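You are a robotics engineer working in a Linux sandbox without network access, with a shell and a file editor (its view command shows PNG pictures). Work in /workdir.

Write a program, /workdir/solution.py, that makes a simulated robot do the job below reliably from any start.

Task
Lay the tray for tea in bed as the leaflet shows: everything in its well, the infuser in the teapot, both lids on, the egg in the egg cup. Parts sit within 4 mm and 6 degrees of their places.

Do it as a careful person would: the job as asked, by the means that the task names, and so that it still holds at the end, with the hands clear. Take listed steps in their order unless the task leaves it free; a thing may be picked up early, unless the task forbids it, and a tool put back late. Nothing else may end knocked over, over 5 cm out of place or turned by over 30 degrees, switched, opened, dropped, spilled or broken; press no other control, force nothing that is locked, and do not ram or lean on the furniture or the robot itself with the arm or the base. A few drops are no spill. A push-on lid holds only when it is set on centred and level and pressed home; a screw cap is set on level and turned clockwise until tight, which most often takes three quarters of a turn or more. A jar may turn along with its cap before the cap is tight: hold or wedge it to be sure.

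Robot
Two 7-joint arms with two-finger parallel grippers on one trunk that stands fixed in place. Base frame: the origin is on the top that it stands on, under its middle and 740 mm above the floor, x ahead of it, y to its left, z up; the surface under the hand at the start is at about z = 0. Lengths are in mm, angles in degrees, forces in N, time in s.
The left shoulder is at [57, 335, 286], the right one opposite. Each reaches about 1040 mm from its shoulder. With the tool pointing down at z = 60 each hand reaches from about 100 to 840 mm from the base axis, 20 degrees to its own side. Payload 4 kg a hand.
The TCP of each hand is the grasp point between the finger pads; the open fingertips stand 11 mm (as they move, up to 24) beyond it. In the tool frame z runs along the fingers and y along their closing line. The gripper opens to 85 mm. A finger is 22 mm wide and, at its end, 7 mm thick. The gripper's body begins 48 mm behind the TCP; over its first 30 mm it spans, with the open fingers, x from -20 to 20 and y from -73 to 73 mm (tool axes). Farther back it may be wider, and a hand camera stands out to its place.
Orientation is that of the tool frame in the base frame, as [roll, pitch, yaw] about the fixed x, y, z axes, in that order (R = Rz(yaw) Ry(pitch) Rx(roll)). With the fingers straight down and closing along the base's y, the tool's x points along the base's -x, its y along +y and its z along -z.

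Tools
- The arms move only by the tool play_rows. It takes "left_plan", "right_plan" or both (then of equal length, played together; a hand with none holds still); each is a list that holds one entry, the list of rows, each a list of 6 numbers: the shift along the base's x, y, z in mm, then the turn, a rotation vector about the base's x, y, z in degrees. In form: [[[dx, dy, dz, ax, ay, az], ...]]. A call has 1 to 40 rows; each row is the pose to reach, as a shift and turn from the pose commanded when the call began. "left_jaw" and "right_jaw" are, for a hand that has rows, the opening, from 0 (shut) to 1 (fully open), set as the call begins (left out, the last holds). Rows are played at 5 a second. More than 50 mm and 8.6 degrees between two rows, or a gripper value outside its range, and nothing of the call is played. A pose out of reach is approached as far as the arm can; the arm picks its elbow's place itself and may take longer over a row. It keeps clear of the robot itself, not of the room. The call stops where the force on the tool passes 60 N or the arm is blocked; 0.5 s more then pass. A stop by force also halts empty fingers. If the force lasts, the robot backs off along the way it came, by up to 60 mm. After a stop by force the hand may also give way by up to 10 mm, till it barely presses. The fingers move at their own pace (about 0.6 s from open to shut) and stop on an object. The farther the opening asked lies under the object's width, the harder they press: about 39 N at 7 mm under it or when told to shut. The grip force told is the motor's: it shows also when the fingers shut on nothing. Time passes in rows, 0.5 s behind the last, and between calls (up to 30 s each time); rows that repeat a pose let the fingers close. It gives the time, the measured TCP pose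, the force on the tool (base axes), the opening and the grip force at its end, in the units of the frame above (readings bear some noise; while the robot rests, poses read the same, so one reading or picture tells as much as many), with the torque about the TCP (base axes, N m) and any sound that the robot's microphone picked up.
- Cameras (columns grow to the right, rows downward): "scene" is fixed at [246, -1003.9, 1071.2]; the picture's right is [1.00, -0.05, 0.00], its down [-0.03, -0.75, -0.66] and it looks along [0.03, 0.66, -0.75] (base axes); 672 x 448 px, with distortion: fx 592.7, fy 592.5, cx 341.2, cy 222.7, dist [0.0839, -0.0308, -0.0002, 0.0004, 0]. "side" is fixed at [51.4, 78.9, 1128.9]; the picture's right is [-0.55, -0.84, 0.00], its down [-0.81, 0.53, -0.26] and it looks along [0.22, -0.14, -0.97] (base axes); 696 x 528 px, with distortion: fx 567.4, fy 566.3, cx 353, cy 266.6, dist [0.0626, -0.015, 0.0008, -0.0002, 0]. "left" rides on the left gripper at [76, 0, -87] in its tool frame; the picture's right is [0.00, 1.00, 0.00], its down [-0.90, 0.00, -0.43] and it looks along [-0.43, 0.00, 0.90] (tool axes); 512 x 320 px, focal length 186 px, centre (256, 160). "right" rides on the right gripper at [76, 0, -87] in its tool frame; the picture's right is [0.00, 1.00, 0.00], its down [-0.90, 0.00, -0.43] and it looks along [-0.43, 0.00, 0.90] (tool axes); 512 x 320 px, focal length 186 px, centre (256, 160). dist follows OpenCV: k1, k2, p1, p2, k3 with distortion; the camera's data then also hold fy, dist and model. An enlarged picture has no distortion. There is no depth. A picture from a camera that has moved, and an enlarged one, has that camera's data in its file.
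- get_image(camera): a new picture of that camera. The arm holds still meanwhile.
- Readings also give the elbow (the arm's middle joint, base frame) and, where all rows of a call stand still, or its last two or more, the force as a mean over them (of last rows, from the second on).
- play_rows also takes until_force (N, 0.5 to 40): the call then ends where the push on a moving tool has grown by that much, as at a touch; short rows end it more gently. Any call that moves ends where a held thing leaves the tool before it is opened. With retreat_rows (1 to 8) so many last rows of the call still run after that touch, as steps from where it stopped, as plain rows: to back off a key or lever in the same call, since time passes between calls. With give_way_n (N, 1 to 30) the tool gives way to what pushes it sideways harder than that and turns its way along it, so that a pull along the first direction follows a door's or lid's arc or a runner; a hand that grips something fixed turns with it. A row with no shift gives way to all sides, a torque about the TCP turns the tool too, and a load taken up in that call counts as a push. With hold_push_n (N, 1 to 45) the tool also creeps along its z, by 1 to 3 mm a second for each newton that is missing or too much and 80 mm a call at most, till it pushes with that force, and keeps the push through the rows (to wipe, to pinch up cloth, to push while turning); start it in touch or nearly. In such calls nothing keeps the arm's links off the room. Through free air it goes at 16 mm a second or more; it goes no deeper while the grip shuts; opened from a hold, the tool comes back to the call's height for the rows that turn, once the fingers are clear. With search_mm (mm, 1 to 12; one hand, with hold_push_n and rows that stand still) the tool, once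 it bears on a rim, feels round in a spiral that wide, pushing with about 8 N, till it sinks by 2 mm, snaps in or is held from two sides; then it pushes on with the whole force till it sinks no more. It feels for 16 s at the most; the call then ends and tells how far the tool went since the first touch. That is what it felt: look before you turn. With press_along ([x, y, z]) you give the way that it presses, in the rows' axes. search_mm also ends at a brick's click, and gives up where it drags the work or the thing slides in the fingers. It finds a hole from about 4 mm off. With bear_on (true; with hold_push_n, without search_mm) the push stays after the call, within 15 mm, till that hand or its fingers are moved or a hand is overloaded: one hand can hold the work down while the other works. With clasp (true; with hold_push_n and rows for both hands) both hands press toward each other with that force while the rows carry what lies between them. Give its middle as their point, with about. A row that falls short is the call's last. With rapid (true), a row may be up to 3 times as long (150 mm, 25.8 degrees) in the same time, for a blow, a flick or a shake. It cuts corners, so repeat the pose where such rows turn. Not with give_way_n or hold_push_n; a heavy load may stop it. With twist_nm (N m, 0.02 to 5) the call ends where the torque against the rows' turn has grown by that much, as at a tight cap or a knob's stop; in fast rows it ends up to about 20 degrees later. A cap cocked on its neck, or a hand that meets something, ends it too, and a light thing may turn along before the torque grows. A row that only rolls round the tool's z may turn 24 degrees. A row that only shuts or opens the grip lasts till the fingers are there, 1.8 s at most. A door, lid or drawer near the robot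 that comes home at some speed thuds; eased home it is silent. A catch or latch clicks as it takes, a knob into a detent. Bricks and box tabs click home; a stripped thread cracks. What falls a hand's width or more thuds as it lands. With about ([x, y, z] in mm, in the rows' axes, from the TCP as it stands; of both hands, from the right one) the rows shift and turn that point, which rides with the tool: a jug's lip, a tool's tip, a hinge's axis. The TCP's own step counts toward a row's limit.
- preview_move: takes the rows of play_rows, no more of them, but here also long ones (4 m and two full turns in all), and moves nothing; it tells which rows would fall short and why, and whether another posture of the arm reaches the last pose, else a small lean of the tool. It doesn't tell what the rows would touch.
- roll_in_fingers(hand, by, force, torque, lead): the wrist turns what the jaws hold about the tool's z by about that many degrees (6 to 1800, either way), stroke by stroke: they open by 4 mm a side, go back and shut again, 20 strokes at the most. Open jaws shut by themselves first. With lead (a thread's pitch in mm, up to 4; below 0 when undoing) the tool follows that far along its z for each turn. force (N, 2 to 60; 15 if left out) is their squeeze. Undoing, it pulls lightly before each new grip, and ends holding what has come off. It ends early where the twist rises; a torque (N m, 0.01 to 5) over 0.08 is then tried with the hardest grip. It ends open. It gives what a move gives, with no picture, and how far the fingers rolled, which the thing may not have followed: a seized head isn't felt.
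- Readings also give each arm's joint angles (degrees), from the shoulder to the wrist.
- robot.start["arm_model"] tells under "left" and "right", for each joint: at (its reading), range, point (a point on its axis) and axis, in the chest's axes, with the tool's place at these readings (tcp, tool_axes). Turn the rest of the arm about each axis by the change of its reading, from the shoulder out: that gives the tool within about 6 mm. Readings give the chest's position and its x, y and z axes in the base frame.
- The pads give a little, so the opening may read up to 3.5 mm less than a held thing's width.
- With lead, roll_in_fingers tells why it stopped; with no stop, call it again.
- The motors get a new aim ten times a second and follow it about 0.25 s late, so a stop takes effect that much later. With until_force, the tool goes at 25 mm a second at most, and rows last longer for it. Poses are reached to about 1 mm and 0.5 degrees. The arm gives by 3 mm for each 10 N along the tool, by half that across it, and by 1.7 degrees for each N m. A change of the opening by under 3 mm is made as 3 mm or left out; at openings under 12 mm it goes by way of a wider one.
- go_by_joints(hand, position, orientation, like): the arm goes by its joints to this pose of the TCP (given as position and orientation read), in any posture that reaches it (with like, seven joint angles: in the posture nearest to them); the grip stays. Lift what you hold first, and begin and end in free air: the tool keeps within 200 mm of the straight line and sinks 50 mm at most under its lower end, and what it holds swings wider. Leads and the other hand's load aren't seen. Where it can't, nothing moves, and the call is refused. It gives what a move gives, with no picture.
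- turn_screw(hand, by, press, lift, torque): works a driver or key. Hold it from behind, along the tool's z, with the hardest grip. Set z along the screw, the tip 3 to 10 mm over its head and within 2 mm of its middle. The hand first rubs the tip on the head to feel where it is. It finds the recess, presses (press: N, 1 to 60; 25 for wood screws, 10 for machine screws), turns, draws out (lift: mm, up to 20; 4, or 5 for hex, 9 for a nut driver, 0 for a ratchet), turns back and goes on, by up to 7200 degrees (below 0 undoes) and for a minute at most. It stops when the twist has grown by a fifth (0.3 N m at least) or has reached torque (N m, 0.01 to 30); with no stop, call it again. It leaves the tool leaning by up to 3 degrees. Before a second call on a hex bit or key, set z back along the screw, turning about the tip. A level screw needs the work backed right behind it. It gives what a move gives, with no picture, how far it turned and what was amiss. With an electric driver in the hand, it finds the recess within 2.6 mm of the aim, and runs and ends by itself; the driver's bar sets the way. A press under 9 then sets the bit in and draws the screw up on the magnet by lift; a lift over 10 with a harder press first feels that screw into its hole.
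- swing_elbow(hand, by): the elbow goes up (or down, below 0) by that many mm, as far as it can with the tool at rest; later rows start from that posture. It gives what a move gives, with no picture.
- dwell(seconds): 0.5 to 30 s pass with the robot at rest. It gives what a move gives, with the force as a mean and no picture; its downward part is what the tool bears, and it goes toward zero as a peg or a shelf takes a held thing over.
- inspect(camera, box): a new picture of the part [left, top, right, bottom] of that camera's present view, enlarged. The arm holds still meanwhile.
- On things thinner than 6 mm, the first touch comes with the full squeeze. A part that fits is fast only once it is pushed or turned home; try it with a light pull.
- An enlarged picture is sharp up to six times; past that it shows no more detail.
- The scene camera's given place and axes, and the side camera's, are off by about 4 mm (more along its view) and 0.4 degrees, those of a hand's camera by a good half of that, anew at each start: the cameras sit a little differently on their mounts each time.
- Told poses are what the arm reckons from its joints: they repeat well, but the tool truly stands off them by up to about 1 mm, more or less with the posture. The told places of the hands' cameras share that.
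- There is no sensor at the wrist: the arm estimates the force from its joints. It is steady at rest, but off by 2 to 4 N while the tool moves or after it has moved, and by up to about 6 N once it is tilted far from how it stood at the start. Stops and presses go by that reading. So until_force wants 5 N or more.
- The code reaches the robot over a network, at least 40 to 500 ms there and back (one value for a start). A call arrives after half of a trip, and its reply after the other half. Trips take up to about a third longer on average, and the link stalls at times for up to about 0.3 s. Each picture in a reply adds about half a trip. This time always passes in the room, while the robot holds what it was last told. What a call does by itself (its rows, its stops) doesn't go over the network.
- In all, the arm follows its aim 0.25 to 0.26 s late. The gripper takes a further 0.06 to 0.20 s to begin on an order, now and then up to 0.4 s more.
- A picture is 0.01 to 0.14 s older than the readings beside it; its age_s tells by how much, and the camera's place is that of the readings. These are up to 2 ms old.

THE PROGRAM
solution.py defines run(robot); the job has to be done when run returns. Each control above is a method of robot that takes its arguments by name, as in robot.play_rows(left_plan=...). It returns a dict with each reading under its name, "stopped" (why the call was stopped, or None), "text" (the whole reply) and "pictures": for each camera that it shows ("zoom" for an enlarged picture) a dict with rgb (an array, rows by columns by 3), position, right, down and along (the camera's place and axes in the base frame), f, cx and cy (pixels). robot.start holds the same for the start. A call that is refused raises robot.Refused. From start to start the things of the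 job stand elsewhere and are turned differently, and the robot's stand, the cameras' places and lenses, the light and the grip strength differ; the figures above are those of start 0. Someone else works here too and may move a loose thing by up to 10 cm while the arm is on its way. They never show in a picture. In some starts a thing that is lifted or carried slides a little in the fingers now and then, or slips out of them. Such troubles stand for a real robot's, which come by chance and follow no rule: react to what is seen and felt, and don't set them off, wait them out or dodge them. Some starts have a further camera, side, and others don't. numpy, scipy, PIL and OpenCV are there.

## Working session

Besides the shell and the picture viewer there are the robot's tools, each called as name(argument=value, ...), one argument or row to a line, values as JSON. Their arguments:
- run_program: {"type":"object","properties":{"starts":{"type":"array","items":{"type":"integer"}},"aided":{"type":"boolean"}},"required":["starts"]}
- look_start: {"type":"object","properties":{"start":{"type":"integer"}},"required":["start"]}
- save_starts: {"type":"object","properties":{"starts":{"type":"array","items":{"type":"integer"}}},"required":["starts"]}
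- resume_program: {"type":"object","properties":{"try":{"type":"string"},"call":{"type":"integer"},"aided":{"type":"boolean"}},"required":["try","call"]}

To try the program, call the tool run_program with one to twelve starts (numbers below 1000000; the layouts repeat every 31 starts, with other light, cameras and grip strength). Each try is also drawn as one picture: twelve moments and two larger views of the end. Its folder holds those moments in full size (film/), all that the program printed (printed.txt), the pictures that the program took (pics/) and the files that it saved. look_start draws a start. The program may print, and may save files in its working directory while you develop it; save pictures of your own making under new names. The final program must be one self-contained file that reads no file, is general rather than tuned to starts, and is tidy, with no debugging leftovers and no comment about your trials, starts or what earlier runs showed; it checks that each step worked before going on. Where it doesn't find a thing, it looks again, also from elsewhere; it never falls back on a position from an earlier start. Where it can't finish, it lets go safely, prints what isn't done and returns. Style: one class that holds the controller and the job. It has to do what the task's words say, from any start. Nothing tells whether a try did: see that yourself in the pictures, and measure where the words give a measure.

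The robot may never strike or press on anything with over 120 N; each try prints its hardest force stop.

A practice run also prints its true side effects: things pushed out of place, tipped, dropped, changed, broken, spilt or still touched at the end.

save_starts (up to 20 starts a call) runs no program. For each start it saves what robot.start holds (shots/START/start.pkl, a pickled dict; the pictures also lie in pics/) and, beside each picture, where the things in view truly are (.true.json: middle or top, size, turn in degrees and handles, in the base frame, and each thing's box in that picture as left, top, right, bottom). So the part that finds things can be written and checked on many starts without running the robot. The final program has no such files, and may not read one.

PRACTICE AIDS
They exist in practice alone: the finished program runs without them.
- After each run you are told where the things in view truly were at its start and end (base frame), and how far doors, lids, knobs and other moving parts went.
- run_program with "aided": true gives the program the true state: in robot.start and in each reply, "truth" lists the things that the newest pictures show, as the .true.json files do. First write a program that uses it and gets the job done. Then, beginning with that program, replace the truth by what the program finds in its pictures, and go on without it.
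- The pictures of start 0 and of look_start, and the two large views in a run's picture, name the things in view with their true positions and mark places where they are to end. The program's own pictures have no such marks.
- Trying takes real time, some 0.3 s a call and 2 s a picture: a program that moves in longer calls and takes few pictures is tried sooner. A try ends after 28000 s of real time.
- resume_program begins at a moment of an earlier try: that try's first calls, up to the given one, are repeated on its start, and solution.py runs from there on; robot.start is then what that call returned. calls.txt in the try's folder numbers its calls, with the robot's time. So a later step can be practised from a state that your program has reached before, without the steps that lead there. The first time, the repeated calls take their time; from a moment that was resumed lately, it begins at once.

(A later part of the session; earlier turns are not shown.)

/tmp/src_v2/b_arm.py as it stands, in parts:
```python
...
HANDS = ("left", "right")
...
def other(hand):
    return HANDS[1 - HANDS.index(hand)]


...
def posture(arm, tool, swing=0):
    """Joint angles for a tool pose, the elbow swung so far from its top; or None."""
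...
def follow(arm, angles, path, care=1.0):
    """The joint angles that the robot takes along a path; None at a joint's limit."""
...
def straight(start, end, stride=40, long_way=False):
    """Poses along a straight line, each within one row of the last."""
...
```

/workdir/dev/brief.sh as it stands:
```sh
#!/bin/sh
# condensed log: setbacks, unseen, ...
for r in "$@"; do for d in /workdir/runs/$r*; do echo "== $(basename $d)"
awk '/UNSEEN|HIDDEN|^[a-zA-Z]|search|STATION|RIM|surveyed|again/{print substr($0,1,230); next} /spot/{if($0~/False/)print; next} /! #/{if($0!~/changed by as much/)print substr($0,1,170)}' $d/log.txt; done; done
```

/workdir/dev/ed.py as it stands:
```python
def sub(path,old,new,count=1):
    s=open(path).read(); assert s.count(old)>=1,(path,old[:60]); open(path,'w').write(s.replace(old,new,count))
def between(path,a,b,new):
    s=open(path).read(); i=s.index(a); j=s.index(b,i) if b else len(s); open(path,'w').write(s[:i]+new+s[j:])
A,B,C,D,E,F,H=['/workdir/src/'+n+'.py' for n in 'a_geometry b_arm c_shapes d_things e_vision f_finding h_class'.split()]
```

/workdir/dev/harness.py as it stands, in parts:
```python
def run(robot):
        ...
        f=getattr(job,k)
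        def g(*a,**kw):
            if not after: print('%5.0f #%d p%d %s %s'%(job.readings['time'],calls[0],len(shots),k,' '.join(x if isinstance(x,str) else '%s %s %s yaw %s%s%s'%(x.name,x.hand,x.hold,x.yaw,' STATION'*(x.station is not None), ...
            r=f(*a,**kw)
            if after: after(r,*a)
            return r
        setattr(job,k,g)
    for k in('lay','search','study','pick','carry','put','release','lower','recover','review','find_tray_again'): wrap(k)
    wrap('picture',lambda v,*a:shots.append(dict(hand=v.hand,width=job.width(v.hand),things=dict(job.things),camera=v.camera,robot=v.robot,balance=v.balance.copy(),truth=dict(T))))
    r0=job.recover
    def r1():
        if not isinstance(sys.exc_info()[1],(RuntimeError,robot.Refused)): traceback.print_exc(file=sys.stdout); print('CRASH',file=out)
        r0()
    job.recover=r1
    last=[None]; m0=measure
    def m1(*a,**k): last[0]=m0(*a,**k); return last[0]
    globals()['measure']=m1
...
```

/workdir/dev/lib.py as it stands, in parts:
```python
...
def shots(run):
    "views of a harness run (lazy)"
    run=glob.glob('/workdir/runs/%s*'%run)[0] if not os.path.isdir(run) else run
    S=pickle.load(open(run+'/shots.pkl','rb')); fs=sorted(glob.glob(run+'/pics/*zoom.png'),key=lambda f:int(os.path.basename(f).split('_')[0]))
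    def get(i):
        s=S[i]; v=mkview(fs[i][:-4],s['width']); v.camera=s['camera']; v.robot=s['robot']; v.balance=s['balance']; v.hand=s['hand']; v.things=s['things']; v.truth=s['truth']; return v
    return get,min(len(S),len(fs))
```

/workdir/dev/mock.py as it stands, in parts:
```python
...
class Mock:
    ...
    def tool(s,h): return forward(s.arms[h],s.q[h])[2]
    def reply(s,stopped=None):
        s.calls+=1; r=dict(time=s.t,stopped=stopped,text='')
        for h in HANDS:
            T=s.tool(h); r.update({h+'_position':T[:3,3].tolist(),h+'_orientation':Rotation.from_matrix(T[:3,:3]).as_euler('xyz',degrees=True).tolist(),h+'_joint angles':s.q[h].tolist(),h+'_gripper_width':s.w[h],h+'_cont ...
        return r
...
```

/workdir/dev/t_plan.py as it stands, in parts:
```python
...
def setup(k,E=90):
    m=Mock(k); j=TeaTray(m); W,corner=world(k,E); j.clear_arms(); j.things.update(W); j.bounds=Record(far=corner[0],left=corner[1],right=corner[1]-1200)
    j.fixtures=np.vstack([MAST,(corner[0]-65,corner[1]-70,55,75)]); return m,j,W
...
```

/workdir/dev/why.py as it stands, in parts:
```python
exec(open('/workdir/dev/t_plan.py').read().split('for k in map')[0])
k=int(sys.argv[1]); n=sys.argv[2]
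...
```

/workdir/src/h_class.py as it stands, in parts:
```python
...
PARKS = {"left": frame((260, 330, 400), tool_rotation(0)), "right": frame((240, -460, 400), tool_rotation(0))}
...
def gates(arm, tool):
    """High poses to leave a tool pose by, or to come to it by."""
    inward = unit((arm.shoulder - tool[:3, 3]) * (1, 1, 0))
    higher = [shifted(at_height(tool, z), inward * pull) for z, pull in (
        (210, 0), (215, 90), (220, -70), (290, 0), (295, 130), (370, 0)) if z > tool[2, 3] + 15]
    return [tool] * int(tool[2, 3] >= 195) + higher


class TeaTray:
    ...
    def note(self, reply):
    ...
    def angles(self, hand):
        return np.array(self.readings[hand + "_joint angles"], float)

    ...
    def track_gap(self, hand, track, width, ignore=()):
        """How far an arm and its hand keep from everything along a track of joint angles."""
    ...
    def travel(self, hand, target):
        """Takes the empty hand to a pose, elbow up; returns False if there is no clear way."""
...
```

run_program(
  starts=[13,0,8,12],
  aided=true,
)

```text
start 13: the program ran to its end; ended at 544 s after 261 calls; force stops 0; side effects: none; picture: runs/023_start13/film.png
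truly, at the start (base frame, mm): bamboo bed tray middle [313.0, -115.0, 18.0], turned -90.0 degrees; small green teapot middle [389.0, -391.0, 54.0], turned 8.0 degrees; yellow cup middle [390.0, 200.0, 42.0], turned 180.0 degrees; white milk jug middle [515.0, -529.0, 34.0], turned -5.0 degrees; white sugar pot middle [156.0, -407.0, 29.0], turned -169.0 degrees; blue egg cup middle [318.0, 130.0, 31.0], turned 180.0 degrees; red sand timer middle [296.0, 225.0, 47.0], turned 178.0 degrees; steel infuser middle [137.0, -603.0, 28.0], turned -96.0 degrees; green teapot lid middle [243.0, -496.0, 24.0], turned -172.0 degrees; white sugar lid middle [98.0, 160.0, 16.0], turned -67.0 degrees; boiled egg middle [351.0, 347.0, 19.0], turned 6.0 degrees; tea tray leaflet middle [585.0, -74.0, 133.0], turned -87.0 degrees; white egg board middle [318.0, 190.0, 10.0], turned -90.0 degrees; white china board middle [345.0, -432.0, 4.0], turned 8.0 degrees
truly, at the end (base frame, mm): bamboo bed tray middle [313.0, -115.0, 18.0], turned -90.0 degrees; small green teapot middle [359.0, -52.0, 52.0], turned -90.0 degrees; yellow cup middle [390.0, 200.0, 42.0], turned 180.0 degrees; white milk jug middle [387.0, -183.0, 40.0], turned -90.0 degrees; white sugar pot middle [375.0, -251.0, 31.0], turned -92.0 degrees; blue egg cup middle [246.0, -85.0, 29.0], turned 165.0 degrees; red sand timer middle [247.0, 0.0, 45.0], turned 149.0 degrees; steel infuser middle [360.0, -54.0, 74.0], turned 20.0 degrees; green teapot lid middle [359.0, -54.0, 110.0], turned -82.0 degrees; white sugar lid middle [375.0, -250.0, 65.0], turned -142.0 degrees; boiled egg middle [298.0, 226.0, 27.0], turned 127.0 degrees; white egg board middle [318.0, 190.0, 10.0], turned -90.0 degrees; white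 china board middle [345.0, -432.0, 4.0], turned 8.0 degrees; tea tray leaflet middle [585.0, -74.0, 133.0], turned -87.0 degrees; succulent middle [670.0, 415.0, 53.0], turned -160.0 degrees
['egg', 'cup']

start 0: the program ran to its end; ended at 572 s after 343 calls; force stops 0; side effects: none; picture: runs/023_start0/film.png
truly, at the start (base frame, mm): bamboo bed tray middle [313.0, -15.0, 18.0], turned -90.0 degrees; small green teapot middle [389.0, -277.0, 54.0], turned 12.0 degrees; yellow cup middle [378.0, 296.0, 42.0], turned 170.0 degrees; white milk jug middle [562.0, -433.0, 34.0], turned 135.0 degrees; white sugar pot middle [352.0, -435.0, 31.0], turned -21.0 degrees; blue egg cup middle [513.0, 314.0, 23.0], turned 54.0 degrees; red sand timer middle [290.0, 325.0, 47.0], turned 56.0 degrees; steel infuser middle [198.0, -287.0, 36.0], turned -129.0 degrees; green teapot lid middle [236.0, -393.0, 24.0], turned -165.0 degrees; white sugar lid middle [201.0, 278.0, 24.0], turned 72.0 degrees; boiled egg middle [320.0, 422.0, 27.0], turned 114.0 degrees; tea tray leaflet middle [593.0, 25.0, 133.0], turned -90.0 degrees; white egg board middle [318.0, 290.0, 10.0], turned -90.0 degrees; succulent middle [670.0, 515.0, 53.0], turned -160.0 degrees; white china board middle [347.0, -320.0, 4.0], turned 12.0 degrees
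truly, at the end (base frame, mm): bamboo bed tray middle [313.0, -15.0, 18.0], turned -90.0 degrees; small green teapot middle [360.0, 47.0, 52.0], turned -90.0 degrees; yellow cup middle [275.0, -103.0, 40.0], turned -90.0 degrees; white milk jug middle [388.0, -83.0, 40.0], turned -89.0 degrees; white sugar pot middle [375.0, -151.0, 31.0], turned -90.0 degrees; blue egg cup middle [247.0, 15.0, 29.0], turned 26.0 degrees; red sand timer middle [247.0, 100.0, 45.0], turned 31.0 degrees; steel infuser middle [357.0, 46.0, 74.0], turned -102.0 degrees; green teapot lid middle [358.0, 46.0, 110.0], turned -75.0 degrees; white sugar lid middle [375.0, -150.0, 65.0], turned 27.0 degrees; boiled egg middle [248.0, 15.0, 53.0], turned 46.0 degrees; white egg board middle [318.0, 290.0, 10.0], turned -90.0 degrees; white china board middle [347.0, -320.0, 4.0], turned 12.0 degrees
[]

start 8: the program ran to its end; ended at 502 s after 311 calls; force stops 0; side effects: none; picture: runs/023_start8/film.png
truly, at the start (base frame, mm): bamboo bed tray middle [287.0, -161.0, 18.0], turned -90.0 degrees; small green teapot middle [338.0, -427.0, 54.0], turned 12.0 degrees; yellow cup middle [340.0, 150.0, 42.0], turned 180.0 degrees; white milk jug middle [421.0, -507.0, 42.0], turned -78.0 degrees; white sugar pot middle [453.0, -624.0, 25.0], turned 110.0 degrees; blue egg cup middle [313.0, 292.0, 23.0], turned 130.0 degrees; red sand timer middle [238.0, 145.0, 47.0], turned 180.0 degrees; steel infuser middle [312.0, -561.0, 36.0], turned 11.0 degrees; green teapot lid middle [1.0, -580.0, 16.0], turned 141.0 degrees; white sugar lid middle [188.0, 85.0, 24.0], turned 180.0 degrees; boiled egg middle [177.0, 292.0, 27.0], turned -15.0 degrees; tea tray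 leaflet middle [541.0, -124.0, 133.0], turned -94.0 degrees; white china board middle [297.0, -470.0, 4.0], turned 12.0 degrees; enamel mug middle [545.0, -852.0, 145.0], turned 180.0 degrees; white egg board middle [268.0, 140.0, 10.0], turned -90.0 degrees; lid middle [545.0, -952.0, 188.0], turned 180.0 degrees
truly, at the end (base frame, mm): bamboo bed tray middle [287.0, -161.0, 18.0], turned -90.0 degrees; small green teapot middle [334.0, -98.0, 52.0], turned -90.0 degrees; yellow cup middle [249.0, -249.0, 40.0], turned -90.0 degrees; white milk jug middle [361.0, -229.0, 40.0], turned -90.0 degrees; white sugar pot middle [348.0, -296.0, 31.0], turned -91.0 degrees; blue egg cup middle [222.0, -131.0, 29.0], turned 69.0 degrees; red sand timer middle [223.0, -46.0, 45.0], turned 150.0 degrees; steel infuser middle [333.0, -99.0, 73.0], turned 85.0 degrees; green teapot lid middle [333.0, -100.0, 109.0], turned -84.0 degrees; white sugar lid middle [348.0, -296.0, 65.0], turned 120.0 degrees; boiled egg middle [222.0, -131.0, 53.0], turned -77.0 degrees; white china board middle [297.0, -470.0, 4.0], turned 12.0 degrees; white egg board middle [268.0, 140.0, 10.0], turned -90.0 degrees
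[]

start 12: the program ran to its end; ended at 198 s after 60 calls; force stops 0; side effects: none; picture: runs/023_start12/film.png
truly, at the start (base frame, mm): bamboo bed tray middle [313.0, -115.0, 18.0], turned -90.0 degrees; small green teapot middle [399.0, -401.0, 54.0], turned 14.0 degrees; yellow cup middle [390.0, 200.0, 42.0], turned 180.0 degrees; white milk jug middle [598.0, -511.0, 34.0], turned 0.0 degrees; white sugar pot middle [395.0, -563.0, 29.0], turned 40.0 degrees; blue egg cup middle [296.0, 284.0, 31.0], turned -175.0 degrees; red sand timer middle [288.0, 195.0, 47.0], turned 180.0 degrees; steel infuser middle [140.0, -239.0, 28.0], turned 91.0 degrees; green teapot lid middle [237.0, -561.0, 24.0], turned 99.0 degrees; white sugar lid middle [71.0, 214.0, 16.0], turned 8.0 degrees; boiled egg middle [393.0, 310.0, 27.0], turned -68.0 degrees; white egg board middle [318.0, 190.0, 10.0], turned -90.0 degrees; tea tray leaflet middle [601.0, -107.0, 133.0], turned -92.0 degrees; white china board middle [359.0, -446.0, 4.0], turned 14.0 degrees
truly, at the end (base frame, mm): bamboo bed tray middle [313.0, -115.0, 18.0], turned -90.0 degrees; small green teapot middle [360.0, -53.0, 52.0], turned -90.0 degrees; yellow cup middle [390.0, 200.0, 42.0], turned 180.0 degrees; white milk jug middle [598.0, -511.0, 34.0], turned 0.0 degrees; white sugar pot middle [395.0, -563.0, 29.0], turned 40.0 degrees; blue egg cup middle [296.0, 284.0, 31.0], turned -175.0 degrees; red sand timer middle [288.0, 195.0, 47.0], turned 180.0 degrees; steel infuser middle [140.0, -239.0, 28.0], turned 91.0 degrees; green teapot lid middle [237.0, -561.0, 24.0], turned 99.0 degrees; white sugar lid middle [71.0, 214.0, 16.0], turned 8.0 degrees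; boiled egg middle [393.0, 310.0, 27.0], turned -68.0 degrees; tea tray leaflet middle [601.0, -107.0, 133.0], turned -92.0 degrees; white egg board middle [318.0, 190.0, 10.0], turned -90.0 degrees; white china board middle [359.0, -446.0, 4.0], turned 14.0 degrees
['infuser', 'teapot lid', 'sugar pot', 'milk jug', 'sugar lid', 'timer', 'egg cup', 'egg', 'cup']
```

```bash
cd /workdir; dev/brief.sh 023 | cut -c1-260 | head -120
```

```text
== 023_start0
   70 surveyed [740, 580, -620] tray ERR [ 0.8 -1.7 -0.1] yaw -0.1 ttilt 0 leaflet ERR [ 1.5 -1.6 -0. ] yaw -0.0  egg ERR [ 1.4 -1.4  0. ] yaw 0.0 ttilt 0 1 [670.0, 515.0, 53.0]
      ! #235 stopped in row 5 (left hand): the held thing left the tool; the commanded pose is now the  
egg: the left arm was stopped: stopped in row 5 (left hand): the held thing left the tool; the commanded pose is now the measured one
  403 #236 p102 search egg
      ! #260 stopped in row 5 (left hand): the held thing left the tool; the commanded pose is now the  
egg: the left arm was stopped: stopped in row 5 (left hand): the held thing left the tool; the commanded pose is now the measured one
  445 #262 p111 search egg
        p141 sugar pot HIDDEN s0.00 c0.00 n0 tilt 0.0 off [ 0.3 -0.4  2.  -0. ] ERR [ 1.1 -0.9  1.5] yaw -0.2 ttilt 0 
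The tray is laid.
end 572.0 cpu 63
TRUE teapot 1.0/0/0, infuser 2.3/0/0, teapot lid 1.5/0/0, sugar pot 1.0/0/0, milk jug 0.0/1/0, sugar lid 0.5/-0/0, timer 0.0/1/0, egg cup 0.5/-0/0, egg 1.0/-0/0, cup 0.5/0/0
== 023_start12
   70 surveyed [736, 488, -712] tray ERR [-0.9 -0.1 -0.1] yaw 0.0 ttilt 0 leaflet ERR [-0.8  0.5 -0.1] yaw -0.4  egg ERR [-0.8  0.  -0. ] yaw -0.0 ttilt 0 1 [670.0, 415.0, 53.0]
infuser: the right arm has no clear way back
infuser: the right arm has no clear way back
infuser: the right arm has no clear way back
infuser: the right arm has no clear way back
infuser: the right arm has no clear way back
infuser: the right arm has no clear way back
infuser: the right arm has no clear way back
infuser: the right arm has no clear way back
sugar pot: the right arm has no clear way back
sugar pot: the right arm has no clear way back
sugar pot: the right arm has no clear way back
sugar pot: the right arm has no clear way back
sugar pot: the right arm has no clear way back
sugar pot: the right arm has no clear way back
sugar pot: the right arm has no clear way back
sugar pot: the right arm has no clear way back
sugar pot: the right arm has no clear way back
sugar pot: the right arm has no clear way back
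milk jug: no grasp takes it to its place
milk jug: the right arm has no clear way back
milk jug: the right arm has no clear way back
milk jug: the right arm has no clear way back
milk jug: the right arm has no clear way back
milk jug: the right arm has no clear way back
timer: the right arm has no clear way back
timer: the right arm has no clear way back
timer: the right arm has no clear way back
timer: the right arm has no clear way back
timer: the right arm has no clear way back
timer: the right arm has no clear way back
timer: the right arm has no clear way back
timer: the right arm has no clear way back
egg cup: the right arm has no clear way back
egg cup: the right arm has no clear way back
egg cup: the right arm has no clear way back
egg cup: the right arm has no clear way back
egg cup: the right arm has no clear way back
egg cup: the right arm has no clear way back
egg cup: the right arm has no clear way back
egg cup: the right arm has no clear way back
cup: the right arm has no clear way back
cup: the right arm has no clear way back
cup: the right arm has no clear way back
cup: the right arm has no clear way back
cup: the right arm has no clear way back
cup: the right arm has no clear way back
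cup: the right arm has no clear way back
cup: the right arm has no clear way back
Stopped: the right arm has no clear way back
Not parked: the right arm has no clear way back
Not in place: infuser, teapot lid, sugar pot, milk jug, sugar lid, timer, egg cup, egg, cup
end 198.0 cpu 137
TRUE teapot 1.0/0/0, infuser 290.9/-0/0 BAD, teapot lid 529.4/-0/0 BAD, sugar pot 313.6/130/10 BAD, milk jug 389.5/90/0 BAD, sugar lid 556.8/0/0 BAD, timer 199.3/30/0 BAD, egg cup 372.2/0/0 BAD, egg 421.9/-0/0 BAD, cup 419.0/-90/0
== 023_start13
   79 surveyed [736, 484, -716] tray ERR [ 0.4 -0.7 -0. ] yaw -0.0 ttilt 0 leaflet ERR [ 0.1  0.4 -0. ] yaw -0.4  egg ERR [1.2 0.3 1.3] yaw 0.0 ttilt 98 99 [670.0, 415.0, 53.0]
  500 #243 p104 pick egg left (180, 90, 0) yaw 0 STATION
egg: the left arm has no clear way back
egg: the left arm has no clear way back
egg: the left arm has no clear way back
egg: the left arm has no clear way back
egg: the left arm has no clear way back
egg: the left arm has no clear way back
egg: the left arm has no clear way back
egg: the left arm has no clear way back
egg: the left arm has no clear way back
cup: the left arm has no clear way back
cup: the left arm has no clear way back
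cup: the left arm has no clear way back
cup: the left arm has no clear way back
cup: the left arm has no clear way back
cup: the left arm has no clear way back
cup: the left arm has no clear way back
cup: the left arm has no clear way back
Stopped: the left arm has no clear way back
Not parked: the left arm has no clear way back
Not in place: egg, cup
end 543.7 cpu 90
TRUE teapot 1.0/0/0, infuser 1.5/0/0, teapot lid 1.1/0/0, sugar pot 1.0/-2/0, milk jug 1.0/0/0, sugar lid 0.5/0/0, timer 0.0/-1/0, egg cup 1.1/-0/0, egg 316.2/-0/98 BAD, cup 419.0/-90/0 BAD
== 023_start8
   71 surveyed [692, 436, -764] tray ERR [-0.5  0.1 -0. ] yaw -0.2 ttilt 0 leaflet ERR [ 0.1  0.6 -0.4] yaw -0.0  egg ERR [ 0.3 -0.1  0.5] yaw -0.0 ttilt 0 3 [620.0, 365.0, 53.0]
        p107 egg HIDDEN s0.78 c0.23 n24 tilt 0.2 off [ 0.1 -0.7  9.1 30.1] ERR [ 0.1  1.8 -1. ] yaw -0.0 ttilt 2 
  422 #258 p111 pick egg right (60, 0, 0) yaw 0 RIM
      ! #267 stopped in row 4 (right hand): the held thing left the tool; the commanded pose is now the 
egg: the right arm was stopped: stopped in row 4 (right hand): the held thing left the tool; the commanded pose is now the measured one
  434 #269 p115 search egg
The tray is laid.
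end 501.9 cpu 56
TRUE teapot 1.4/0/0, infuser 0.5/-0/0, teapot lid 1.1/-0/0, sugar pot 1.0/-1/0, milk jug 1.0/0/0, sugar lid 1.1/-0/0, timer 2.0/0/0, egg cup 1.1/-0/0, egg 1.0/0/0, cup 0.5/0/0
```

```bash
cd /workdir && python - <<'E'
exec(open('/workdir/dev/ed.py').read())
sub('/workdir/dev/harness.py',"balance=v.balance.copy(),","balance=v.balance.copy(),angles={h:job.angles(h) for h in HANDS},bounds=job.bounds,")
E
cat > /tmp/p.py <<'E'
import os; os.environ['LIB']='1'
exec(open('/workdir/dev/t_plan.py').read())
for run,k in (('023_start12',12),('023_start13',13)):
    get,N=shots(run)
    m,j,W=setup(k)
    v=get(N-1); h=v.hand; print(h,v.tool[:3,3],v.tool[:3,:3].round(2).tolist(),posture(j.arms[h],v.tool))
    j.things.update(v.things)
    q=posture(j.arms[h],v.tool); m.q[h]=q; m.w[h]=63; j.note(m.reply()); j.parked={other(h)}
    print('gap',j.track_gap(h,[q],63), j.bounds)
    arm=j.arms[h]; tool=j.tools[h]
    print(j.travel(h,PARKS[h]))
    for g in gates(arm,tool):
        tr=follow(arm,q,straight(tool,g,25)); print(g[:3,3],None if not tr else j.track_gap(h,tr,63))
print(arm.limits)
E
python /tmp/p.py; grep -B12 -m1 "no clear way" runs/023_start12/log.txt | cut -c1-170;  grep -B12 -m1 "no clear way" runs/023_start13/log.txt | cut -c1-170; ls runs/023_start12
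```

```text
right [366.56 -43.99 131.94] [[0.71, -0.62, 0.33], [-0.7, -0.63, 0.33], [0.0, -0.47, -0.88]] [  41.82   18.25   -0.    134.63 -112.52    1.74   25.61]
gap 7.564511299133301 namespace(far=np.int64(735), left=np.int64(485), right=np.int64(-715))
False
[366.12 -42.97 210.  ] None
[ 300.46 -104.52  215.  ] 16.613387680053712
[417.19   4.9  220.  ] None
[366.12 -42.97 290.  ] None
[ 271.27 -131.88  295.  ] None
[366.12 -42.97 370.  ] None
left [297.46 223.9  140.47] [[-0.81, -0.58, 0.1], [-0.58, 0.81, 0.07], [-0.12, -0.0, -0.99]] [ 31.8    8.09  -0.   136.09  11.78  33.67 102.75]
gap 40.07149080457274 namespace(far=np.int64(735), left=np.int64(485), right=np.int64(-715))
True
[296.72 222.77 210.  ] 51.495003929740754
[214.72 259.88 215.  ] 24.61597608602864
[360.49 193.91 220.  ] 40.98569109954555
[296.72 222.77 290.  ] 52.96471463576734
[178.28 276.37 295.  ] -22.175083258592622
[296.72 222.77 370.  ] 47.91199231121169
[[-175. -126. -175.    2. -175. -117. -175.]
 [ 175.  126.  175.  145.  175.  117.  175.]]
        p16 teapot ok s0.58 c0.49 n259 tilt 0.3 [ 398.7 -400.4    8.5] ERR [-0.3  0.8  0.5] yaw -0.1 ttilt 0 
        p17 teapot ok s0.62 c0.44 n211 tilt 0.2 [ 399.2 -400.4    8.3] ERR [0.2 0.8 0.3] yaw -0.1 ttilt 0 
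      jaw right 0 7.6 20.9 lean 27
  112 #44 p18 carry 
  116 #45 p18 put 
        p19 teapot ok s0.60 c0.41 n199 tilt 0.9 off [-0.3  1.  50.4 -0.4] ERR [-0.9  0.4  0.4] yaw -0.3 ttilt 1 
        p21 teapot ok s0.60 c0.38 n198 tilt 0.1 off [-0.2  0.6 11.9  0.1] ERR [-0.6  0.3  0.7] yaw 0.0 ttilt 0 
      ! #51 stopped in row 8 (right hand): the force on the tool changed by as much as was asked; the  
        p22 teapot ok s0.60 c0.41 n198 tilt 0.1 off [ 0.4 -0.5  1.2 -0. ] ERR [-1.  -0.6  1. ] yaw -0.0 ttilt 0 
  122 #52 p23 release 
        p23 teapot ok s0.63 c0.38 n276 tilt 0.2 off [1.3 0.1 1.2 0.3] ERR [-1.1 -0.   1. ] yaw 0.3 ttilt 0 
  126 #55 p24 lay infuser
infuser: the right arm has no clear way back
  500 #243 p104 pick egg left (180, 90, 0) yaw 0 STATION
        p105 egg ok s0.87 c0.69 n69 tilt 90.5 [354.6 320.8  20.9] ERR [0.8 0.7 1.6] yaw -0.0 ttilt 98 
        p106 egg ok s0.86 c0.69 n72 tilt 92.1 [354.4 320.7  21.6] ERR [0.6 0.5 1.6] yaw 0.0 ttilt 98 
        p107 egg ok s0.79 c0.60 n75 tilt 96.1 [354.3 320.5  22.9] ERR [0.5 0.2 1.1] yaw 0.0 ttilt 98 
        p108 egg ok s0.76 c0.58 n73 tilt 96.2 [354.1 320.9  22.8] ERR [0.3 0.6 0.9] yaw 0.0 ttilt 98 
      jaw left 38 42.1 9.6 lean 6
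  514 #253 p109 carry 
  523 #255 p109 lower 
      ! #256 stopped in row 15 (left hand): the force on the tool changed by as much as was asked; the  
  526 #256 p109 release 
        p109 egg ok s0.70 c0.87 n71 tilt 91.5 [321.5 241.6  27.9] ERR [ 1.7 -0.4  0.2] yaw 0.0 ttilt 98 ?
  530 #259 p110 study egg
egg: the left arm has no clear way back
calls.txt
film
film.png
log.txt
pics
printed.txt
shots.pkl
solution.py
```

```bash
cd /workdir && sed -n '/lay egg$/,/lay cup/p' runs/023_start0/log.txt | cut -c1-150; sed -n '/lay egg$/,/lay cup/p' runs/023_start8/log.txt | cut -c1-150; grep -h "jaw .* 38" runs/01[1-7]*/log.txt
```

```text
  373 #219 p96 lay egg
  373 #219 p96 study egg
        p96 egg ok s0.89 c0.75 n75 tilt 1.9 [320.3 420.8   0.7] ERR [-0.5 -0.9  0.7] yaw 0.0 ttilt 0 ?
        p97 egg ok s0.76 c0.74 n150 tilt 0.4 [321.6 421.1  -1.2] ERR [ 1.5 -1.  -1.2] yaw -0.0 ttilt 0 
  391 #226 p98 pick egg left (30, 0, 0) yaw 15
        p99 egg ok s0.90 c0.78 n62 tilt 1.3 [321.  420.9   0.6] ERR [ 1.6 -0.9  0.5] yaw 0.0 ttilt 0 
        p100 egg ok s0.85 c0.68 n72 tilt 1.3 [321.  420.7   0.5] ERR [ 1.5 -0.8  0.5] yaw 0.0 ttilt 0 
        p101 egg ok s0.80 c0.48 n72 tilt 1.6 [321.1 420.3   0.2] ERR [ 1.4 -1.   0.1] yaw 0.0 ttilt 0 
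      jaw left 38 41.1 13.7 lean 1
  401 #234 p102 carry 
      ! #235 stopped in row 5 (left hand): the held thing left the tool; the commanded pose is now the  
egg: the left arm was stopped: stopped in row 5 (left hand): the held thing left the tool; the commanded pose is now the measured one
  402 #235 p102 recover 
      jaw left 38 38.5 0.0 lean 1
  403 #236 p102 search egg
  412 #243 p105 study egg
        p105 egg ok s0.88 c0.72 n76 tilt 1.9 [322.4 419.3   0.6] ERR [-0.4 -0.3  0.6] yaw -0.0 ttilt 0 ?
        p106 egg ok s0.87 c0.70 n147 tilt 0.3 [322.9 419.3  -0.7] ERR [ 0.8 -0.6 -0.7] yaw -0.0 ttilt 0 
  431 #251 p107 pick egg left (45, 0, 0) yaw 15
        p108 egg ok s0.90 c0.83 n67 tilt 1.0 [323.4 419.    0.4] ERR [ 1.6 -0.6  0.4] yaw -0.0 ttilt 0 
        p109 egg ok s0.86 c0.71 n69 tilt 2.1 [323.1 418.8   0.4] ERR [ 1.4 -0.3  0.4] yaw -0.0 ttilt 0 
        p110 egg ok s0.77 c0.41 n71 tilt 1.9 [323.2 418.8   0.2] ERR [ 1.4 -0.4  0.2] yaw -0.0 ttilt 0 
      jaw left 38 40.3 10.9 lean 2
  440 #259 p111 carry 
      ! #260 stopped in row 5 (left hand): the held thing left the tool; the commanded pose is now the  
egg: the left arm was stopped: stopped in row 5 (left hand): the held thing left the tool; the commanded pose is now the measured one
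  442 #260 p111 recover 
      jaw left 38 38.0 0.1 lean 2
  445 #262 p111 search egg
  453 #269 p114 study egg
        p114 egg ok s0.85 c0.73 n76 tilt 1.7 [323.9 417.3   0.4] ERR [ 0.2 -1.3  0.3] yaw -0.0 ttilt 0 ?
        p115 egg ok s0.83 c0.74 n148 tilt 0.2 [324.4 417.5  -0.7] ERR [ 1.3 -1.5 -0.7] yaw -0.0 ttilt 0 
  470 #277 p116 pick egg left (0, 0, 0) yaw 15
        p117 egg ok s0.91 c0.87 n65 tilt 0.6 [324.4 417.3   0.4] ERR [ 1.6 -1.7  0.4] yaw -0.0 ttilt 0 
        p118 egg ok s0.89 c0.68 n71 tilt 1.4 [324.  417.4   0.6] ERR [ 1.7 -1.7  0.5] yaw -0.0 ttilt 0 
        p119 egg ok s0.83 c0.36 n70 tilt 0.3 [324.6 417.3   0.1] ERR [ 1.8 -1.6  0.1] yaw -0.0 ttilt 0 
        p120 egg ok s0.84 c0.45 n70 tilt 0.3 [324.4 417.3  -0.2] ERR [ 1.6 -1.7 -0.2] yaw 0.0 ttilt 0 
      jaw left 38 41.6 14.8 lean 0
  481 #287 p121 carry 
  486 #288 p121 put 
        p122 egg ok s0.77 c0.48 n53 tilt 1.3 off [-0.6  3.  93.2 14.8] ERR [-0.2 -0.7 -0.7] yaw 0.0 ttilt 1 
        p122 egg cup ok s0.67 c0.79 n181 tilt 0.1 off [-0.  -0.6  0.3 59.9] ERR [-0.1 -1.9 -0.9] yaw 0.0 ttilt 0 
        p124 egg ok s0.82 c0.44 n54 tilt 0.8 off [ 0.2 -1.7 30.8 14.9] ERR [-0.6 -0.8 -1.6] yaw 0.0 ttilt 1 
        p124 egg cup ok s0.75 c0.62 n131 tilt 0.1 off [ 0.3 -0.7  0.8 59.8] ERR [ 0.1 -2.2 -0.6] yaw 0.0 ttilt 0 
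      ! #294 stopped in row 16 (left hand): the force on the tool changed by as much as was asked; the  
        p125 egg ok s0.84 c0.49 n41 tilt 1.1 off [ 0.2  0.7  2.9 15.3] ERR [-0.2 -1.1 -1.1] yaw -0.0 ttilt 0 
  495 #295 p126 release 
        p126 egg ok s0.88 c0.74 n47 tilt 1.3 off [ 0.5 -0.4  0.8 15.3] ERR [-0.1 -2.1  0.7] yaw 0.0 ttilt 0 ?
  498 #298 p127 study egg
        p127 egg ok s0.84 c0.79 n44 tilt 0.8 off [ 0.1 -0.1  0.2 15.3] ERR [-0.4 -1.7  0.1] yaw 0.0 ttilt 0 ?
        p128 egg ok s0.76 c0.75 n89 tilt 1.6 off [ 0.2  0.  -0.3 15.3] ERR [-0.3 -1.7 -0.4] yaw -0.0 ttilt 0 
  506 #304 p129 lay cup
  549 #331 p142 lay egg
  549 #331 p142 study egg
        p142 egg ok s0.63 c0.77 n46 tilt 160.0 off [ 1.8  0.   2.9 13.9] ERR [-0.5 -2.1 -1.4] yaw -0.0 ttilt 0 ?
        p143 egg ok s0.58 c0.72 n90 tilt 0.7 off [ 0.1 -0.3  0.4 15.1] ERR [-0.1 -1.9 -0.6] yaw 0.0 ttilt 0 
  558 #336 p144 review 
        p146 teapot ok s0.74 c0.39 n354 tilt 0.4 off [-0.  -0.4  1.6  0.4] ERR [ 0.2 -1.8  1. ] yaw 0.3 ttilt 0 
        p146 teapot lid ok s0.54 c0.90 n373 tilt 0.3 off [  0.3   1.2   0.5 180. ] ERR [ 0.6 -1.6  0.2] yaw -0.0 ttilt 0 
        p146 sugar pot ok s0.78 c0.52 n71 tilt 0.8 off [ 0.2 -1.5  2.1 -0. ] ERR [ 1.  -1.9  1.6] yaw -0.1 ttilt 0 
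        p146 milk jug ok s0.59 c0.67 n691 tilt 0.5 off [0.  0.4 3.  0.8] ERR [ 1.  -1.   2.5] yaw -0.3 ttilt 0 
        p146 sugar lid ok s0.60 c0.64 n283 tilt 1.0 off [-1.1 -0.3  1.3 45.2] ERR [-0.2 -1.8  2.4] yaw -0.0 ttilt 0 
        p146 timer ok s0.50 c0.54 n277 tilt 1.7 off [  0.2   1.1   1.2 122.3] ERR [ 2.1 -1.9  0.5] yaw 1.2 ttilt 0 
        p146 egg cup ok s0.60 c0.09 n348 tilt 2.2 off [ 0.8 -1.1 -0.9 59.9] ERR [ 0.5 -2.4 -2.1] yaw 0.0 ttilt 0 
        p146 egg ok s0.85 c0.65 n137 tilt 0.7 off [ 0.2  0.2  1.2 15. ] ERR [ 0.2 -1.6 -0.3] yaw 0.0 ttilt 0 
        p146 cup ok s0.77 c0.56 n777 tilt 0.5 off [-1.2 -0.6  0.7 -0. ] ERR [ 0.2 -1.8  0.2] yaw -0.2 ttilt 0 
The tray is laid.
end 572.0 cpu 63
TRUE teapot 1.0/0/0, infuser 2.3/0/0, teapot lid 1.5/0/0, sugar pot 1.0/0/0, milk jug 0.0/1/0, sugar lid 0.5/-0/0, timer 0.0/1/0, egg cup 0.5/-0/0, eg
  348 #217 p96 lay egg
  348 #217 p96 study egg
        p96 egg ok s0.90 c0.78 n72 tilt 1.1 [177.8 291.6  -0.7] ERR [ 0.4 -0.7 -0.7] yaw 0.0 ttilt 0 ?
        p97 egg ok s0.70 c0.78 n148 tilt 1.4 [177.9 291.4  -0.5] ERR [ 0.3 -0.8 -0.5] yaw -0.0 ttilt 0 
  378 #228 p98 pick egg left (345, -30, 0) yaw 30
        p99 egg ok s0.88 c0.61 n73 tilt 1.5 [176.7 292.1   0.4] ERR [ 0.4 -0.1  0.4] yaw 0.0 ttilt 0 
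        p100 egg ok s0.74 c0.43 n74 tilt 3.9 [175.4 292.7   0.6] ERR [0.1 0.1 0.5] yaw 0.0 ttilt 0 
        p101 egg ok s0.75 c0.24 n72 tilt 4.4 [174.5 293.3  -0.1] ERR [-0.5  0.5 -0.2] yaw -0.0 ttilt 0 
        p102 egg ok s0.78 c0.21 n69 tilt 4.5 [174.6 293.2   0. ] ERR [-0.4  0.4 -0. ] yaw 0.0 ttilt 0 
      jaw left 38 40.0 9.6 lean 35
  388 #238 p103 carry 
  393 #239 p103 put 
        p104 egg ok s0.76 c0.25 n37 tilt 1.2 off [-1.6  3.4 93.4 30. ] ERR [-0.4  2.2 -0.6] yaw -0.0 ttilt 5 
        p104 egg cup ok s0.72 c0.60 n200 tilt 0.1 off [ 0.1 -0.   0.3 30. ] ERR [ 0.5 -0.3 -0.6] yaw -0.0 ttilt 0 
        p106 egg ok s0.81 c0.22 n43 tilt 1.1 off [-0.1  0.6 30.9 30.1] ERR [-0.6  1.8 -0.3] yaw 0.0 ttilt 3 
        p106 egg cup ok s0.66 c0.42 n186 tilt 0.0 off [ 0.6 -0.9  0.5 30.1] ERR [ 0.4 -0.2 -0.5] yaw 0.0 ttilt 0 
      ! #245 stopped in row 15 (left hand): the force on the tool changed by as much as was asked; the  
        p107 egg HIDDEN s0.78 c0.23 n24 tilt 0.2 off [ 0.1 -0.7  9.1 30.1] ERR [ 0.1  1.8 -1. ] yaw -0.0 ttilt 2 
  399 #246 p108 release 
        p108 egg ok s0.81 c0.68 n42 tilt 1.3 off [ 1.9 -2.1  0.1 30.1] ERR [0.  0.8 0.1] yaw 0.0 ttilt 0 ?
  402 #249 p109 study egg
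        p109 egg ok s0.74 c0.74 n49 tilt 2.3 off [ 2.4 -2.5 -0.4 30.1] ERR [ 0.2  0.1 -0.5] yaw -0.0 ttilt 0 ?
        p110 egg ok s0.73 c0.71 n91 tilt 1.9 off [ 2.4 -2.6 -0.5 30.2] ERR [ 0.2  0.1 -0.6] yaw -0.0 ttilt 0 
  422 #258 p111 pick egg right (60, 0, 0) yaw 0 RIM
        p112 egg ok s0.81 c0.75 n57 tilt 1.7 off [ 2.7 -2.2  0.6 30.2] ERR [0.6 0.2 0.5] yaw 0.0 ttilt 0 
        p113 egg ok s0.81 c0.70 n54 tilt 2.3 off [ 2.5 -2.1  0.3 30.2] ERR [0.5 0.4 0.1] yaw -0.0 ttilt 0 
        p114 egg ok s0.84 c0.43 n54 tilt 2.1 off [ 2.5 -2.2 -0.  30.2] ERR [ 0.5  0.3 -0.2] yaw 0.0 ttilt 0 
      jaw right 38 40.0 7.0 lean 0
  431 #266 p115 carry 
      ! #267 stopped in row 4 (right hand): the held thing left the tool; the commanded pose is now the 
egg: the right arm was stopped: stopped in row 4 (right hand): the held thing left the tool; the commanded pose is now the measured one
  432 #267 p115 recover 
      jaw right 38 37.2 0.0 lean 2
  434 #269 p115 search egg
  440 #275 p118 study egg
        p118 egg ok s0.70 c0.72 n47 tilt 2.4 off [ 1.  -1.5 -0.2 30.2] ERR [-0.5 -0.3 -0.3] yaw -0.0 ttilt 0 ?
        p119 egg ok s0.70 c0.71 n89 tilt 1.5 off [ 1.6 -1.5 -0.8 30.2] ERR [ 0.1 -0.6 -0.9] yaw 0.0 ttilt 0 
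  448 #279 p120 lay cup
      jaw left 38 41.6 14.3 lean 1
      jaw left 38 41.9 13.4 lean 6
      jaw left 38 40.3 6.2 lean 34
      jaw left 38 40.3 6.5 lean 34
      jaw right 38 41.9 12.2 lean 6
      jaw left 38 40.3 6.0 lean 34
      jaw left 38 40.3 5.8 lean 34
      jaw left 38 40.3 7.8 lean 34
      jaw left 38 42.0 9.2 lean 44
      jaw right 0 69.2 38.6 lean 0
      jaw left 0 66.8 38.0 lean 0
      jaw right 0 56.4 38.4 lean 14
      jaw left 38 42.1 9.5 lean 6
      jaw left 38 42.1 9.3 lean 43
      jaw left 38 40.8 8.2 lean 22
      jaw left 38 42.0 8.4 lean 33
```

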